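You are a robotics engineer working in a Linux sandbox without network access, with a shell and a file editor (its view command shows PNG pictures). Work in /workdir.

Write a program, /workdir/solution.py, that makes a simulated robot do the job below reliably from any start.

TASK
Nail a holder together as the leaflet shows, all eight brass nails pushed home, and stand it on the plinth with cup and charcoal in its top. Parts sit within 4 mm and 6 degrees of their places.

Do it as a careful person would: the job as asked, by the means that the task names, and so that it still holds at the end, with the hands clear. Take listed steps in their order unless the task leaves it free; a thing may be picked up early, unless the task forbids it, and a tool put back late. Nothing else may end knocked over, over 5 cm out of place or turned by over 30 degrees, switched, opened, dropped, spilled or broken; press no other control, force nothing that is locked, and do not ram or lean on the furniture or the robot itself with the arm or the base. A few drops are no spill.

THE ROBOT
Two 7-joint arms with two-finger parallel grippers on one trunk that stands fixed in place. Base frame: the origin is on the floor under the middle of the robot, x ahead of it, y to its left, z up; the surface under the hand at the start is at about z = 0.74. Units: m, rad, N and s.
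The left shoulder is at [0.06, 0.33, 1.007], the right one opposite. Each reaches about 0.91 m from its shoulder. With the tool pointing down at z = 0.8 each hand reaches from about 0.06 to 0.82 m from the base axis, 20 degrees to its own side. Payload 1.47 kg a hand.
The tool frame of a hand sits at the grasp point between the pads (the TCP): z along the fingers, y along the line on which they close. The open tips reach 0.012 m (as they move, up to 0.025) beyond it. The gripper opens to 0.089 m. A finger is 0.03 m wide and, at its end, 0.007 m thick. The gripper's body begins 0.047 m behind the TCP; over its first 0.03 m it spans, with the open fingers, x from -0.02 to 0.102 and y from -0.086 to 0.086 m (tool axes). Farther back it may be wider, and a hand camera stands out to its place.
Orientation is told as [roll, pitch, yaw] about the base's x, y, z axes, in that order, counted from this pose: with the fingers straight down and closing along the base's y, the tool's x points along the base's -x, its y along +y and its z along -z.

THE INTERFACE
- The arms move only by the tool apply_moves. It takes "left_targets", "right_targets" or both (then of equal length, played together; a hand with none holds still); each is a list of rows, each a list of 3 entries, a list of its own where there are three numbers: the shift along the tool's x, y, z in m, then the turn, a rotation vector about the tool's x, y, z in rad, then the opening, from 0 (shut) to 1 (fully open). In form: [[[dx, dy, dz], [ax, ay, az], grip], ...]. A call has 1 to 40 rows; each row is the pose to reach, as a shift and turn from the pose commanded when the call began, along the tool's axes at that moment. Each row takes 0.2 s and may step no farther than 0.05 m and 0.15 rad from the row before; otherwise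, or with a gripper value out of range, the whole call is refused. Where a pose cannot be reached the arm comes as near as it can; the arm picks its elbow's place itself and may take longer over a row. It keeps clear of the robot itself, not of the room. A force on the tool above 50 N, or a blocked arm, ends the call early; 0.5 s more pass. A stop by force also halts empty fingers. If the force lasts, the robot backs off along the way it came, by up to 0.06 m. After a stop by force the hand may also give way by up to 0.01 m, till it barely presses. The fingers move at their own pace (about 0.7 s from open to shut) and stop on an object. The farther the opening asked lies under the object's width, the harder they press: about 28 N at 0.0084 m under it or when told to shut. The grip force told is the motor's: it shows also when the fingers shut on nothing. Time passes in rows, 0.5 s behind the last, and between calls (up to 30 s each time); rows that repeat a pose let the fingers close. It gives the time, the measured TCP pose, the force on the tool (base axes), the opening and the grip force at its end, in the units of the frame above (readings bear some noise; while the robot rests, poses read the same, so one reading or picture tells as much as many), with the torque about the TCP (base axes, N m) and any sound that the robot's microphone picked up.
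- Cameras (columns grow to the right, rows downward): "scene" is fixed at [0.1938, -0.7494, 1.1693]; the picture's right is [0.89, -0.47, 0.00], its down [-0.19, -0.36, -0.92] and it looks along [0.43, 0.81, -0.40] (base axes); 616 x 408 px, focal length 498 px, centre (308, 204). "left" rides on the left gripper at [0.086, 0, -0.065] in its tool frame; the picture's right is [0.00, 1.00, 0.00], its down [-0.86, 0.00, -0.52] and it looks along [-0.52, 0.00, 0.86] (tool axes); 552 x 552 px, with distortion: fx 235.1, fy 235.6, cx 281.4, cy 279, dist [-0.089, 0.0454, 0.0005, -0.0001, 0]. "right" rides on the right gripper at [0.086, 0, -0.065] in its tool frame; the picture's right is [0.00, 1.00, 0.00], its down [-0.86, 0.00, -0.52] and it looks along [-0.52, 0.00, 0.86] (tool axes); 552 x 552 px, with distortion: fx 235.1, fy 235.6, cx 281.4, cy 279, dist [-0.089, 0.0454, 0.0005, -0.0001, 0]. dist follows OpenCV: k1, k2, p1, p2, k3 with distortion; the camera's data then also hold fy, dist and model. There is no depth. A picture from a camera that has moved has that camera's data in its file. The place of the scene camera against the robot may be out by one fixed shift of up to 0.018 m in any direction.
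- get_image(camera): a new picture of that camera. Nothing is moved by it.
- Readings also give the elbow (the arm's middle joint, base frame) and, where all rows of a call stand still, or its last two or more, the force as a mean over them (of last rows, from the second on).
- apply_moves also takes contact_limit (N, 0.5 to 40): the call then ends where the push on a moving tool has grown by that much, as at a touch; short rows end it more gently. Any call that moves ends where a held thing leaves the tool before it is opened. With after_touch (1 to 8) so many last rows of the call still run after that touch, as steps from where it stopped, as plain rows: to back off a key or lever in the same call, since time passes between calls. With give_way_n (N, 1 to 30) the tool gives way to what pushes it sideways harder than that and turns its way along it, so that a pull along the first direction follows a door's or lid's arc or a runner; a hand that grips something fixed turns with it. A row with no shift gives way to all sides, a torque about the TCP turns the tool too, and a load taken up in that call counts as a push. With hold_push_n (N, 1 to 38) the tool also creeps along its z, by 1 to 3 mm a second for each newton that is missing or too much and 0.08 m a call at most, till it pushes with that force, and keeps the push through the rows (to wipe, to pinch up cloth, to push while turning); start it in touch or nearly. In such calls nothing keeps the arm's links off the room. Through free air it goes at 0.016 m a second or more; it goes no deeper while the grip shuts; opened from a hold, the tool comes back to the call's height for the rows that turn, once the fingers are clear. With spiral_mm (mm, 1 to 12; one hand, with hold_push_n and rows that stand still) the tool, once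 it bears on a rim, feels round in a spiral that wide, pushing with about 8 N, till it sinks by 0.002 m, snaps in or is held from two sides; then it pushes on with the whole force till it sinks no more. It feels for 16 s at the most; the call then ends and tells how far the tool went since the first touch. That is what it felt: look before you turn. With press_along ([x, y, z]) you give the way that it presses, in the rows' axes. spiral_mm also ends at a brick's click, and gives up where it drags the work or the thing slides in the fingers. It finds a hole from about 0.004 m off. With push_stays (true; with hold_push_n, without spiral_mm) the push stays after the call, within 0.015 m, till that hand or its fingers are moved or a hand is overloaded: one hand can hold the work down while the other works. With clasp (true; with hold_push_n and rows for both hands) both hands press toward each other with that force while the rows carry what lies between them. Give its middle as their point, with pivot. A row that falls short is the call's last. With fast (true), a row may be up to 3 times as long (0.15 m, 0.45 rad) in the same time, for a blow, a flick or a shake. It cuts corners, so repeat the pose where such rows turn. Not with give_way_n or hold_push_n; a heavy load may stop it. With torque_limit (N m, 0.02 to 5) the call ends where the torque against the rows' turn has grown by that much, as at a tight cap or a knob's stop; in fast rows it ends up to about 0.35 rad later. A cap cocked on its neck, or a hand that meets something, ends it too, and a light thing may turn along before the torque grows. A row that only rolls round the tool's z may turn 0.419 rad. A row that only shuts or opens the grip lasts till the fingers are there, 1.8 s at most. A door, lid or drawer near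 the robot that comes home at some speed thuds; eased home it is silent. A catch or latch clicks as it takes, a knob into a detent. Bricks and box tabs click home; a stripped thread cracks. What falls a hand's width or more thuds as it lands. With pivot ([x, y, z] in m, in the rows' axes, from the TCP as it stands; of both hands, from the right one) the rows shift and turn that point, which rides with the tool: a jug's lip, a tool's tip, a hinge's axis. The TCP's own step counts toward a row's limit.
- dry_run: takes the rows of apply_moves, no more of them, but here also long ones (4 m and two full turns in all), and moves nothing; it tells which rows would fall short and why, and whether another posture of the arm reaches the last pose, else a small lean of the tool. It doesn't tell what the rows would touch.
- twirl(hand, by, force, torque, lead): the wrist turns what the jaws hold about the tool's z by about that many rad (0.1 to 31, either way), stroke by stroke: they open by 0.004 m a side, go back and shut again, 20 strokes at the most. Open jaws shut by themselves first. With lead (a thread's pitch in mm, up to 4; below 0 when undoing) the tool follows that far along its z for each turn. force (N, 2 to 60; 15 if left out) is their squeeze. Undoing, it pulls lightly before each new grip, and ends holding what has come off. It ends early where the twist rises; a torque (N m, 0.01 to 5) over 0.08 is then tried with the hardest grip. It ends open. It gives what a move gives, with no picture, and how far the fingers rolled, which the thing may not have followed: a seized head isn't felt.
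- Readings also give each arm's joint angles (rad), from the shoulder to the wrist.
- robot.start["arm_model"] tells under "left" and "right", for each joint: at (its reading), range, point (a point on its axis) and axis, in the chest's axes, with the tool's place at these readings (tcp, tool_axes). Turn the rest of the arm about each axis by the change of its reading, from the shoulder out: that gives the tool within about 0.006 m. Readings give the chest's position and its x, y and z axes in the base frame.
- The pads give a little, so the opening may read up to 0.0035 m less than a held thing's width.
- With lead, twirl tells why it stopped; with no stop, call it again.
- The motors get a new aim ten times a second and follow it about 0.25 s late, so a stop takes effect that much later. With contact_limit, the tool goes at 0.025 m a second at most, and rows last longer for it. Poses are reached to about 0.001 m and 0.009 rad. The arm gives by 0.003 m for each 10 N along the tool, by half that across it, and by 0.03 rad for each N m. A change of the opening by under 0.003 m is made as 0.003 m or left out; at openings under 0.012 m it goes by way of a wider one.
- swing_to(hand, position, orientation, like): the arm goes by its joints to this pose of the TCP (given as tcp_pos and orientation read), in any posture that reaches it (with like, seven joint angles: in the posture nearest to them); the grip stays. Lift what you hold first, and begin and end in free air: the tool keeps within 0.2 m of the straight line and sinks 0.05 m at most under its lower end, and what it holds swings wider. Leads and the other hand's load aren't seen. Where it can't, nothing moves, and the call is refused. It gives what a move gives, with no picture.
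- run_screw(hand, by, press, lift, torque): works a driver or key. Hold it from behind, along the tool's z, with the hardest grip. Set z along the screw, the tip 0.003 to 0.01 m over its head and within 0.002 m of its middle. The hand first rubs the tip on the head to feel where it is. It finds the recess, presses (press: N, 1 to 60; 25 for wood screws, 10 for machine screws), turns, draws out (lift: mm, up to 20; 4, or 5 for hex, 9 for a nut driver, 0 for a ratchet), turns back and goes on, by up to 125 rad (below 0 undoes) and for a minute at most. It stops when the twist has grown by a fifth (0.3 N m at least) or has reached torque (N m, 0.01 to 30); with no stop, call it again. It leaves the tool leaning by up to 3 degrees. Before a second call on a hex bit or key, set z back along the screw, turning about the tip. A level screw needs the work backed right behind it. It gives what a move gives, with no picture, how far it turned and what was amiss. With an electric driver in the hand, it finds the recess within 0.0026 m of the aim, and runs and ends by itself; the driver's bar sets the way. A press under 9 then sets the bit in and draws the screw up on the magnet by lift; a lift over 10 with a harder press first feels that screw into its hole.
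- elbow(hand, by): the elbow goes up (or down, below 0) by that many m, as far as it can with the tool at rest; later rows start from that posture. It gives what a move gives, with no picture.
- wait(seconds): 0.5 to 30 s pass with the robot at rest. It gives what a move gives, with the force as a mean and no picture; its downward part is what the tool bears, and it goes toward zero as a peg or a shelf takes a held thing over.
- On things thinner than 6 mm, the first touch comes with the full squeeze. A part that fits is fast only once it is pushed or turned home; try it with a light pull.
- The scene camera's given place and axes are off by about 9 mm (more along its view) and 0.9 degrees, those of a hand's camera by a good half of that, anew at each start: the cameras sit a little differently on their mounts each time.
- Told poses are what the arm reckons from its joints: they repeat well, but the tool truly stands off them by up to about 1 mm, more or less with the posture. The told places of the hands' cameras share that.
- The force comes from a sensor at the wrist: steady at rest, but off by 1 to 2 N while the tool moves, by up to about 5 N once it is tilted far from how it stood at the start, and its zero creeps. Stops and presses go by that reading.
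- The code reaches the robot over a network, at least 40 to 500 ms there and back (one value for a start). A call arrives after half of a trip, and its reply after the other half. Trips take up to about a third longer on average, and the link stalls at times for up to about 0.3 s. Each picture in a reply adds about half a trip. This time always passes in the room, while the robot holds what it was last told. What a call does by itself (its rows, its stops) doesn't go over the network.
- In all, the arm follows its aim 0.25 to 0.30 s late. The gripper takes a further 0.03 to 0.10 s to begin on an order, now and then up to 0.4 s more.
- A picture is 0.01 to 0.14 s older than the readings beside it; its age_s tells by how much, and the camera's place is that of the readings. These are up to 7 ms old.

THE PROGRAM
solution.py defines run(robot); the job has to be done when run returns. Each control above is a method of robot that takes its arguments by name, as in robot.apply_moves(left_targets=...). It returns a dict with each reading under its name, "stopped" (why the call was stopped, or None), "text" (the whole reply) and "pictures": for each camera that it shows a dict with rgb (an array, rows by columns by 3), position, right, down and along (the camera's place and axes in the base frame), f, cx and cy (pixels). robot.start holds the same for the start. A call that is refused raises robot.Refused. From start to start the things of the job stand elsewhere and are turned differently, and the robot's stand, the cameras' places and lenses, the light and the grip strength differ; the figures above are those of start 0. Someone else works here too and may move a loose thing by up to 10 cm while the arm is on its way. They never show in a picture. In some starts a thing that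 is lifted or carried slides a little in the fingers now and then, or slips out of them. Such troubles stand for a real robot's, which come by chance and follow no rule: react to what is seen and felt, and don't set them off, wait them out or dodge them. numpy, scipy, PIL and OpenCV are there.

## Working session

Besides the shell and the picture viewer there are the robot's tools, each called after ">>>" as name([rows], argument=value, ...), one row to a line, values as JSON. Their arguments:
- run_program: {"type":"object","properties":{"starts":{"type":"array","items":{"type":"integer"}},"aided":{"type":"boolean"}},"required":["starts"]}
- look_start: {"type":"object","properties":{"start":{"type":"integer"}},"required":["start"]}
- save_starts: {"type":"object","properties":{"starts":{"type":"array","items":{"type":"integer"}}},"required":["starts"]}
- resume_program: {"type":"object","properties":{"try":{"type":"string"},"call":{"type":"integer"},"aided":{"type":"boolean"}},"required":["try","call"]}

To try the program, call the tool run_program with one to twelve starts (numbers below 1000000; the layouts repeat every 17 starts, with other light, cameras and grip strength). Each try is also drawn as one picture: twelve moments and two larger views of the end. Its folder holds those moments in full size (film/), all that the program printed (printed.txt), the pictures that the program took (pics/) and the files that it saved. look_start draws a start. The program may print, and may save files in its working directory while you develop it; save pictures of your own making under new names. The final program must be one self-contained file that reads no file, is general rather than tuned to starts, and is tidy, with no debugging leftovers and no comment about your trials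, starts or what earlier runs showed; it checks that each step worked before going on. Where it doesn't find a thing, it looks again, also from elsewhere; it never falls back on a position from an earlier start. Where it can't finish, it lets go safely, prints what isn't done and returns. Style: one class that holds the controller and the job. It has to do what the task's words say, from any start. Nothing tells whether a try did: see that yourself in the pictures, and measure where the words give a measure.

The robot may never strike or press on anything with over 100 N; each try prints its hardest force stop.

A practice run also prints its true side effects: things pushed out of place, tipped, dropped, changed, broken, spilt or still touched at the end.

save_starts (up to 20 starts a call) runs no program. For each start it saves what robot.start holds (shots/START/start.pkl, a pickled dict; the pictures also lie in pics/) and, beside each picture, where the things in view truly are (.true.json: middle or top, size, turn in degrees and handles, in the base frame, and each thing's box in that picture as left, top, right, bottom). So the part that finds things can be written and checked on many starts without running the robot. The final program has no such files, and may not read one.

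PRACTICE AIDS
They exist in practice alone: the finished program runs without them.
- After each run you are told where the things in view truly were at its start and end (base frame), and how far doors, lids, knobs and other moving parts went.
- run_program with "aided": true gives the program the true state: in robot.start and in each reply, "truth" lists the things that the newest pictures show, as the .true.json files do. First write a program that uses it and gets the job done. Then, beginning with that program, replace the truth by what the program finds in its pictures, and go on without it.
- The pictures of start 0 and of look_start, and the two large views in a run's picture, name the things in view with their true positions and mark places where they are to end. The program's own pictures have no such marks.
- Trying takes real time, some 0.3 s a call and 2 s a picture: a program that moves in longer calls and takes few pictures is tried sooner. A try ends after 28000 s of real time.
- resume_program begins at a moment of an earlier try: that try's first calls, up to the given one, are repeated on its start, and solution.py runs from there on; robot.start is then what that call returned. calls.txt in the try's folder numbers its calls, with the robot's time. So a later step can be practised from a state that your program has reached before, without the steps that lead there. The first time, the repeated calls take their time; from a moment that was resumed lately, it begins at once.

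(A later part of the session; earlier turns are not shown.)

```bash
cd /workdir && wc -l src/*.py && ls runs | tail -12 && cat src/a_math.py src/b_shape.py src/c_parts.py
```

```text
   164 src/a_math.py
   143 src/b_shape.py
   141 src/c_parts.py
   222 src/d_view.py
   104 src/e_fallen.py
   152 src/e_nail.py
   140 src/e_ways.py
   395 src/f_job.py
   133 src/g_find.py
   127 src/h_handle.py
   231 src/i_carry.py
   198 src/j_work.py
  2150 total
023_start24
023_start27
023_start30
024_start18
024_start24
024_start27
024_start30
025_start30
026_start18
026_start24
026_start27
026_start30
import contextlib
import functools
import itertools
from types import SimpleNamespace

import cv2
import numpy as np
from scipy.linalg import orth
from scipy.ndimage import distance_transform_edt, map_coordinates
from scipy.optimize import differential_evolution
from scipy.sparse.csgraph import dijkstra
from scipy.spatial import ConvexHull
from scipy.spatial.distance import cdist
from scipy.spatial.transform import Rotation

MM = 0.001
DEG = np.pi / 180
LEFT, RIGHT = "left", "right"
OTHER = {LEFT: RIGHT, RIGHT: LEFT}
SIDE = {LEFT: 1, RIGHT: -1}


# Poses are 4 x 4 matrices.

def shift(x=0.0, y=0.0, z=0.0):
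    pose = np.eye(4)
    pose[:3, 3] = x, y, z
    return pose


def at_mm(x=0.0, y=0.0, z=0.0):
    return shift(x * MM, y * MM, z * MM)


def turn(x=0.0, y=0.0, z=0.0):
    pose = np.eye(4)
    pose[:3, :3] = cv2.Rodrigues(np.array([x, y, z], float))[0]
    return pose


def turn_between(a, b):
    return turn(*unit(np.cross(a, b)) * np.arccos(np.clip(np.dot(a, b), -1, 1)))


def inverse(pose):
    out = np.eye(4)
    out[:3, :3] = pose[:3, :3].T
    out[:3, 3] = -pose[:3, 3] @ pose[:3, :3]
    return out


def rotvec(pose):
    return Rotation.from_matrix(pose[:3, :3]).as_rotvec()


def carry(pose, points):
    return np.asarray(points, float) @ pose[:3, :3].T + pose[:3, 3]


def placed(pose, position):
    out = pose.copy()
    out[:3, 3] = position
    return out


def heading(pose):
    return np.arctan2(pose[1, 0], pose[0, 0])


def norm(v):
    return np.linalg.norm(v, axis=-1)


def unit(v):
    return v / np.maximum(norm(v), 1e-12)[..., None]


def dot(a, b):
    return (a * b).sum(-1)


def wrap(angle):
    return (angle + np.pi) % (2 * np.pi) - np.pi


DOWN, OVER, ON_EDGE = turn(y=np.pi), turn(x=np.pi), turn(x=np.pi / 2)


# Arm kinematics, from the model that the robot tells.

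def arm_from(model, chest):
    tool = np.eye(4)
    tool[:3, :3] = Rotation.from_matrix(np.transpose(model["tool_axes"])).as_matrix()
    tool[:3, 3] = model["tcp"]
    return SimpleNamespace(at=np.array(model["at"]), range=np.array(model["range"]), tool=chest @ tool,
                           point=carry(chest, model["point"]), axis=unit(np.array(model["axis"]) @ chest[:3, :3].T))


def hinge(arm, joint, angles):
    """The motions of one joint turned by each of the angles."""
    out = np.tile(np.eye(4), (len(angles), 1, 1))
    skew = np.cross(np.eye(3), arm.axis[joint])
    out[:, :3, :3] += np.sin(angles)[:, None, None] * skew + (1 - np.cos(angles))[:, None, None] * (skew @ skew)
    out[:, :3, 3] = arm.point[joint] - out[:, :3, :3] @ arm.point[joint]
    return out


def each(motions, point):
    return motions[:, :3, :3] @ point + motions[:, :3, 3]


def forward(arm, postures):
    """Tool poses, elbows and wrists for rows of joint angles."""
    change = np.atleast_2d(postures) - arm.at
    chain = list(itertools.accumulate((hinge(arm, j, change[:, j]) for j in range(7)), np.matmul))
    return chain[6] @ arm.tool, each(chain[2], arm.point[3]), each(chain[3], arm.point[4])


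def longest(arm):
    return norm(arm.point[3] - arm.point[0]) + norm(arm.point[4] - arm.point[3])


def overreach(arm, pose):
    """By how much the arm is too short for a pose."""
    wrist, shoulder = carry(inverse(arm.tool), arm.point[4]), carry(inverse(pose), arm.point[0])
    return np.hypot(norm(shoulder[:2]) - norm(wrist[:2]), shoulder[2] - wrist[2]) - longest(arm)


def angle_about(axis, a, b):
    return np.arctan2(dot(np.cross(a, b), axis), dot(a, b) - dot(a, axis) * dot(b, axis))


def two_hinges(first, second, a, b, branch):
    """Angles about two axes at right angles that take a to b, and whether there are any."""
    along_first, along_second = dot(b, first), dot(a, second)
    rest = dot(b, b) - along_first ** 2 - along_second ** 2
    between = (along_first[:, None] * first + along_second[:, None] * second
               + (branch * np.sqrt(np.maximum(rest, 0)))[:, None] * np.cross(first, second))
    return angle_about(first, between, b), angle_about(second, a, between), rest >= 0


def postures_for(arm, pose, count=180):
    """Rows of joint angles that reach the pose, spread over the arm's self-motion."""
    shoulder, elbow, wrist = arm.point[0], arm.point[3], arm.point[4]
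    last = np.linspace(*arm.range[6], count) - arm.at[6]
    six = pose @ inverse(arm.tool) @ hinge(arm, 6, -last)
    upper, fore = shoulder - elbow, wrist - elbow
    cosine = (dot(upper, upper) + dot(fore, fore) - norm(each(six, wrist) - shoulder) ** 2) / (2 * norm(upper) * norm(fore))
    pick = np.repeat(np.flatnonzero(abs(cosine) < 1), 4)
    if not len(pick):
        return np.zeros((0, 7))
    six, q = six[pick], np.zeros((len(pick), 7))
    bend = angle_about(arm.axis[3], upper, fore)
    q[:, 6], q[:, 3] = last[pick], np.sign(bend) * np.arccos(cosine[pick]) - bend
    q[:, 5], q[:, 4], good = two_hinges(-arm.axis[5], -arm.axis[4], each(hinge(arm, 3, -q[:, 3]), shoulder) - wrist,
                                        each(np.linalg.inv(six), shoulder) - wrist, np.resize([1, 1, -1, -1], len(q)))
    ball = (six @ hinge(arm, 5, -q[:, 5]) @ hinge(arm, 4, -q[:, 4]) @ hinge(arm, 3, -q[:, 3]))[:, :3, :3]
    q[:, 0], q[:, 1], _ = two_hinges(arm.axis[0], arm.axis[1], np.tile(arm.axis[2], (len(q), 1)),
                                     ball @ arm.axis[2], np.resize([1, -1], len(q)))
    rest = (hinge(arm, 1, -q[:, 1]) @ hinge(arm, 0, -q[:, 0]))[:, :3, :3] @ ball
    q[:, 2] = angle_about(arm.axis[2], arm.axis[1], rest @ arm.axis[1])
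    middle = arm.range.mean(1)
    q = wrap(q + arm.at - middle) + middle
    return q[good & (q > arm.range[:, 0]).all(1) & (q < arm.range[:, 1]).all(1)]


# Shapes: corners, edges with the normals of their two faces, and convex solids as rows of planes.

def convex(corners):
    corners = np.array(corners, float) * MM
    hull = ConvexHull(corners)
    edges, faces = [], []
    for i, neighbours in enumerate(hull.neighbors):
        for k, j in enumerate(neighbours):
            if j > i and hull.equations[i, :3] @ hull.equations[j, :3] < 0.96:
                edges.append(np.delete(hull.simplices[i], k))
                faces.append(hull.equations[[i, j], :3])
    return SimpleNamespace(corners=corners, edges=np.array(edges), faces=np.array(faces),
                           solids=[np.unique(hull.equations.round(5), axis=0)])


def box(x, y, z):
    return convex(list(itertools.product(x, y, z)))


def ring(outline, face):
    """The edges of a closed outline that runs anticlockwise round its material; face is 1 on top, -1 below."""
    corners = np.array(outline, float) * MM
    index = np.arange(len(corners))
    outward = unit(np.cross(np.roll(corners, -1, 0) - corners, [0, 0, 1]))
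    return SimpleNamespace(corners=corners, edges=np.c_[index, np.roll(index, -1)], solids=[],
                           faces=np.stack([outward, np.tile([0.0, 0.0, face], (len(index), 1))], 1))


def filling(shape):
    """The same body without edges."""
    return SimpleNamespace(corners=shape.corners, edges=shape.edges[:0], faces=shape.faces[:0], solids=shape.solids)


def union(*shapes):
    first = np.cumsum([0] + [len(s.corners) for s in shapes])
    return SimpleNamespace(corners=np.vstack([s.corners for s in shapes]),
                           edges=np.vstack([s.edges + n for s, n in zip(shapes, first)]),
                           faces=np.vstack([s.faces for s in shapes]), solids=sum((s.solids for s in shapes), []))


def joined(*parts):
    """Parts as one body, without the seams."""
    def bare(part):
        keep = gap_to(part.corners[part.edges].mean(1), union(*[p for p in parts if p is not part]).solids) > 0.6 * MM
        return SimpleNamespace(corners=part.corners, edges=part.edges[keep], faces=part.faces[keep], solids=part.solids)

    return union(*map(bare, parts))


def solids_at(shape, pose):
    back = inverse(pose)
    return [planes @ back for planes in shape.solids]


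def moved(shape, pose):
    return SimpleNamespace(corners=carry(pose, shape.corners), edges=shape.edges,
                           faces=shape.faces @ pose[:3, :3].T, solids=solids_at(shape, pose))


def edge_samples(shape, spacing=3 * MM):
    """Points along the edges, with the edges' directions and faces."""
    start, end = shape.corners[shape.edges[:, 0]], shape.corners[shape.edges[:, 1]]
    counts = np.round(norm(end - start) / spacing).astype(int)
    edge = np.repeat(np.arange(len(counts)), counts)
    part = np.concatenate([(np.arange(n) + 0.7) / (n + 0.4) for n in counts])[:, None]
    return SimpleNamespace(points=start[edge] * (1 - part) + end[edge] * part, along=unit(end - start)[edge],
                           faces=shape.faces[edge], edge=edge, part=part)


def hidden(eye, points, solids):
    """Which points have a solid between themselves and the eye."""
    out = np.zeros(len(points), bool)
    rays = points - eye
    for planes in solids:
        height, rate = planes[:, :3] @ eye + planes[:, 3] + 0.3 * MM, planes[:, :3] @ rays.T
        crossing = -height[:, None] / np.where(abs(rate) < 1e-12, 1e-12, rate)
        out |= np.where(rate <= -1e-12, crossing, 0).max(0) < np.where(rate > -1e-12, crossing, 1).min(0)
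    return out


def grown(solids, margin):
    return [planes - [0, 0, 0, margin] for planes in solids]


def gap_to(points, solids):
    """A lower bound of each point's distance from the solids."""
    columns, out = np.vstack([points.reshape(-1, 3).T, np.ones(points.size // 3)]), np.full(points.size // 3, np.inf)
    for planes in solids:
        out = np.minimum(out, (planes @ columns).max(0))
    return out.reshape(points.shape[:-1])


def tip_reach(width):
    """How far the finger tips stand beyond the TCP at an opening."""
    return np.sqrt(0.055 ** 2 - (width / 2 - 0.0085) ** 2) - 0.0298


def hand_shape(width, margin=0.0):
    """Fingers, knuckles and body of a hand, in its tool frame."""
    half, tip, m = width / 2 / MM, tip_reach(width) / MM, margin / MM
    parts = [convex([(x * a, y * b, z) for x, y, z in ((25 + m, 52 + m, m - 46), (37 + m, 52 + m, -150))
                     for a in (-1, 1) for b in (-1, 1)])]
    for side in (-1, 1):
        parts.append(box((-16 - m, 16 + m), (side * (half - m), side * (half + 7 + m)), (tip - 55, tip + m)))
        parts.append(box((-9 - m, 9 + m), (side * half, side * (half + 14 + m)), (tip - 55, tip - 11 + m)))
        parts.append(convex([(x, side * y, z) for x in (-17 - m, 17 + m) for y, z in (
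            (half - m, tip - 42 + m), (half + 19 + m, tip - 42 + m), (half * 0.8 + 52 + m, tip - 64 - half / 3 + m),
            (half * 0.8 + 52 + m, -85), (10, -85))]))
    return union(*parts)


@functools.lru_cache(None)
def whole_hand(width_mm):
    """A hand with its camera, its cable and the wrist."""
    return union(hand_shape(width_mm * MM), box((-62, -30), (-20, 20), (-123, -77)), box((30, 116), (-22, 22), (-122, -57)),
                 convex([(55 * np.cos(a), 55 * np.sin(a), z) for a in np.arange(8) * np.pi / 4 for z in (-150, -330)]))


def filled(corners):
    """Points all over a convex body."""
    pairs = np.array(list(itertools.combinations(corners, 2)))
    return np.vstack([corners] + [pairs[:, 0] * part + pairs[:, 1] * (1 - part) for part in (0.25, 0.5, 0.75)])


@functools.lru_cache(None)
def hand_probes(width_mm):
    """Points that stand for the hand in its tool frame, and the room that each needs."""
    half, tip = width_mm / 2, tip_reach(width_mm * MM) / MM
    bodies = [(3, [(x * a, 50 * b, z) for x, z in ((20, -47), (23, -77)) for a in (-1, 1) for b in (-1, 0, 1)]),
              (3, [(x * a, y * b, z) for x, y, z in ((27, 49, -95), (37, 42, -150)) for a in (-1, 1) for b in (-1, 1)]),
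              (2, list(itertools.product((-56, -35), (-16, 16), (-118, -80.5))))]
    for side in (-1, 1):
        bodies += [(0, [(a * x, side * y, z) for a in (-1, 1) for y in (half, half + 7) for x, z in ((13, tip), (15.5, tip - 4))]),
                   (0.5, list(itertools.product((-15.5, 15.5), (side * half, side * (half + 7)), (tip - 42, tip - 8)))),
                   (0.5, list(itertools.product((-9, 9), [side * (half + 13)], (tip - 42, tip - 10)))),
                   (3, [(a * x, side * y, z) for a in (-1, 1) for x, y, z in (
                       (16, half + 2, tip - 42), (16, half + 18, tip - 42), (9, half * 0.8 + 51, tip - 59 - half / 2.5))])]
    groups = [(room, filled(np.array(corners, float))) for room, corners in bodies]
    groups += [(24, [(89, 0, -82)]), (14, [(70, 0, -100), (52, 0, -112)]), (54, [(0, 0, z) for z in (-170, -210, -250)])]
    return (np.vstack([points for _, points in groups]) * MM,
            np.concatenate([np.full(len(points), room) for room, points in groups]) * MM)


# The things, in mm. Panels, holder and bays have x toward the wide end, y across the holder and z up as they lie in the jig.

THICK = 7.5
FLARE, RISE = 0.083, 0.062
HOLE_X = 50


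def half_width(x):
    return 41.6 + FLARE * x


def half_depth(x):
    return 28.2 + RISE * x


def slab(outline, low, high, fillings):
    top, bottom = ring([(x, y, high) for x, y in outline], 1), ring([(x, y, low) for x, y in outline], -1)
    faces = np.stack([top.faces[:, 0], np.roll(top.faces[:, 0], 1, 0)], 1)
    sharp = np.flatnonzero(dot(faces[:, 0], faces[:, 1]) < 0.9)
    uprights = SimpleNamespace(corners=np.vstack([top.corners, bottom.corners]), edges=np.c_[sharp, sharp + len(outline)],
                               faces=faces[sharp], solids=[])
    return union(top, bottom, uprights, *[filling(convex([(x, y, z) for x, y in part for z in (low, high)])) for part in fillings])


def panel_shape(end, half, horn, notch, narrow, wide):
    side = [(notch - end, -narrow), (-end, horn - half(-end)), (-end, -half(-end)),
            (end, -half(end)), (end, horn - half(end)), (end - notch, -wide)]
    middle = [(x, s * half(x)) for x in (notch - end, end - notch) for s in (-1, 1)]
    return slab(side + [(x, -y) for x, y in side[::-1]], -THICK / 2, THICK / 2,
                [middle, side[1:5], [(x, -y) for x, y in side[1:5]]])


def jig_shape():
    def wall(x):
        return half_width(x) + 0.7

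    parts = [ring([(-106, -149.4, 12), (88, -149.4, 12), (88, 149.4, 12), (-106, 149.4, 12)], 1),
             filling(box((-106, 88), (-149.4, 149.4), (0, 12)))]
    for y0, floor in ((75, 33.7), (-75, 21.4)):
        parts.append(convex([(x, y0 + s * (wall(x) + 10), z) for x in (-88, 88) for s in (-1, 1) for z in (12, floor - RISE * x)]))
        for s, (e, inner) in itertools.product((-1, 1), ((-1, 27.2), (1, 40.2))):
            def profile(x, thickness):
                low, top = floor - RISE * x, 97.4 + RISE * x
                return (0, low), (thickness, low), (thickness, top), (2.3, top), (0, top - 2.9)

            parts.append(convex([(x, y0 + s * (wall(x) + d), z) for x in (e * 63.6, e * 88) for d, z in profile(x, 10)]))
            parts.append(convex([(e * (80 + d), y0 + s * y, z) for y in (inner, wall(e * 80)) for d, z in profile(e * 84, 8)]))
    parts.append(convex([(x, 75 + s * (33.2 + FLARE * x - d), z - RISE * x) for x in (-48.9, 48.9) for s in (-1, 1)
                         for d, z in ((0, 33.7), (0, 59.9), (2.9, 64.8))]))
    for e in (-1, 1):
        parts.append(convex([(e * x, 75 + s * wall(e * x), 33.7 - RISE * e * 80 + z) for s in (-1, 1)
                             for x, z in ((77, 0), (82.1, 0), (82.1, 13.4), (80, 13.4), (77, 7.6))]))
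    return union(*parts)


def plinth_shape():
    half = [(46, -46), (46, -24.4), (39, -15.8), (39, 15.8), (46, 24.4), (46, 46)]
    base = slab(half + [(-x, -y) for x, y in half], 0, 17.5,
                [list(itertools.product(x, y)) for x, y in (((-39, 39), (-46, 46)), ((-46, 46), (24, 46)), ((-46, 46), (-46, -24)))])
    return union(base, convex([(a * (22 - d), b * (26 - d), z) for a in (-1, 1) for b in (-1, 1)
                               for d, z in ((0, 17.5), (0, 36.8), (2.7, 41.5))]))


def cup_shape():
    def rim(x, y, z):
        half = [(x, 4 - y), (x, y - 4), (x - 4, y), (4 - x, y)]
        return [(a, b, z) for a, b in half] + [(-a, -b, z) for a, b in half]

    top, foot = rim(28.2, 35.5, 40), rim(23.8, 30.4, 0)
    walls = [[(x * k, y * k, z) for x, y, z in (top[i], top[i - 1], foot[i], foot[i - 1]) for k in (0.975, 1)] for i in range(8)]
    return union(ring(top, 1), ring(foot, -1), ring(rim(23.2, 29.6, 0.8), 1),
                 *[filling(convex(wall)) for wall in walls + [foot + rim(23.8, 30.4, 0.8)]],
                 *[box((s * 28.2, s * 42), (-19, 19), (39.3, 40.1)) for s in (-1, 1)])


def circle(radius, count):
    return [(radius * np.cos(a), radius * np.sin(a)) for a in np.arange(count) * 2 * np.pi / count]


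def mouths(outline, *poses):
    """The edges of an opening at each pose in the upper face of a part, and likewise in its lower face."""
    edges = ring([(x, y, 0) for x, y in outline], 1)
    edges.faces[:, 0] = edges.faces[:, 1]
    return union(*[moved(edges, side @ pose) for pose in poses for side in (np.eye(4), OVER)])


KEYHOLE = [(-18.3, 0), (-13.5, 9), (-7, 13.6), (-3, 11), (7.5, 13.5), (15, 11.5), (21, 6.3), (23.4, 0)]
HOLES = np.array([(x, s * (half_width(x) - THICK / 2), THICK / 2) for x in (-HOLE_X, HOLE_X) for s in (-1, 1)]) * MM
FACE_PANEL = union(panel_shape(79, half_width, 6.4, 12.9, 15.5, 26.7), mouths(circle(1.4, 8), *[shift(*hole) for hole in HOLES]),
                   mouths(KEYHOLE + [(x, -y) for x, y in KEYHOLE[-2:0:-1]], at_mm(z=THICK / 2)))
SIDE_PANEL = union(moved(panel_shape(75.7, half_depth, 4.8, 10, 9.7, 17.5), ON_EDGE),
                   mouths(circle(1.4, 8), *[at_mm(x, 0, half_depth(x)) for x in (-HOLE_X, HOLE_X)]))
JIG, PLINTH, CUP = jig_shape(), plinth_shape(), cup_shape()
CHARCOAL = slab(circle(16.7, 16), -8, 8, [circle(16.7, 16)])
NAIL_BLOCK = box((-40, 40), (-75, 75), (0, 13))
SLOTTED_BLOCK = box((-50, 50), (-42, 42), (0, 28))
RACK = box((-43, 43), (-110, 110), (0, 19.5))
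STANDS = {"rack": (RACK, "keyhole panel"), "slotted block": (SLOTTED_BLOCK, "side panel")}
LEAFLET = union(convex([(x, y, z) for y in (-211, 211) for x, z in ((0, 1), (148, 265), (151, 264), (3, 0))]),
                filling(convex([(x, y, z) for y in (-200, 200) for x, z in ((3, 0), (149, 262), (153, 262), (195, 0))])))

# The table top round the jig, which is screwed to it, and what borders on it: the wall and the next bench.
TABLE_TOP = 0.74
TABLE = np.array([(-0.23, -0.52), (0.3, 0.46)])
HANDY = 0.42, -0.08
BORDERS = union(box((295, 400), (-900, 900), (0, 900)), box((-300, 300), (550, 900), (0, 60)), box((-300, 300), (720, 900), (0, 280)))

# Places: the panels in the holder, the holder in the bays and on the plinth, the cup in the holder, the charcoal in the cup.
SIDE_PLACES = [shift(y=s * (half_width(0) - THICK / 2) * MM) @ turn(z=s * np.arctan(FLARE)) for s in (-1, 1)]
FACE_PLACE = shift(z=(half_depth(0) + THICK / 2) * MM) @ turn(y=-np.arctan(RISE))
BAY_A, BAY_B = shift(0, 75 * MM, 62 * MM), shift(0, -75 * MM, 62 * MM)
ON_PLINTH = shift(z=96.5 * MM) @ turn(y=-90 * DEG)
CUP_PLACE = turn(y=90 * DEG) @ shift(z=(66 - 39.3) * MM)
CHARCOAL_PLACE = shift(z=12.5 * MM)
SIDES = union(*[moved(SIDE_PANEL, place) for place in SIDE_PLACES])
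TROUGH = joined(SIDES, moved(FACE_PANEL, FACE_PLACE))
HOLDER = joined(TROUGH, moved(FACE_PANEL, OVER @ FACE_PLACE))

# How the loose things rest, above the table top.
SIDE_REST = shift(z=40.3 * MM) @ turn(y=-np.arctan(RISE))
FACE_REST = shift(z=23.6 * MM)
CHARCOAL_REST = shift(z=8 * MM)

# The hands.
WIDE_OPEN = 0.0888
LIMB = convex([(x, y, z) for x, y in circle(55, 8) for z in (-35, 360)])
EYE = np.array([0.086, 0, -0.065])
SIGHT = unit(np.array([-0.3, 0, 1]))
AROUND = np.array([(x, y, 0) for x, y in circle(15 * MM, 6)])

# A nail as balls (x, y, z, radius), with its origin in the middle of the head and z toward the point.
NAIL_LENGTH, HEAD_RADIUS, HEAD_HALF = 20 * MM, 4.5 * MM, 2 * MM
NAIL_POINT = np.array([0, 0, NAIL_LENGTH])
NAIL_BALLS = np.array([(0, 0, z, min(1.05, 0.3 * (20 - z))) for z in np.linspace(2.5, 19, 18)] + [(0, 0, 0.2, 2.1)]
                      + [(x, y, 1.1, 1.5) for x, y in circle(3.15, 14)] + [(x, y, 0.3, 1.9) for x, y in circle(2.1, 7)]) * MM
NAIL = union(convex([(x, y, z) for x, y in circle(4.5, 12) for z in (-1.5, 2)]), box((-1, 1), (-1, 1), (2, 20)))
LYING_NAILS = [turn(z=yaw * DEG) @ turn(y=90 * DEG) @ at_mm(z=-along) for yaw in range(0, 360, 12) for along in (0, 3, 8)]
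SPIRAL = [np.sqrt(k) * MM * np.array([0.8 * np.cos(2.4 * k - 2.4), 0.5 * np.sin(2.4 * k - 2.4)]) for k in range(15)]
UPRIGHT_NAILS = [at_mm(x, y, -2.5) for x in (-4, 0, 4) for y in (-4, 0, 4)]
```

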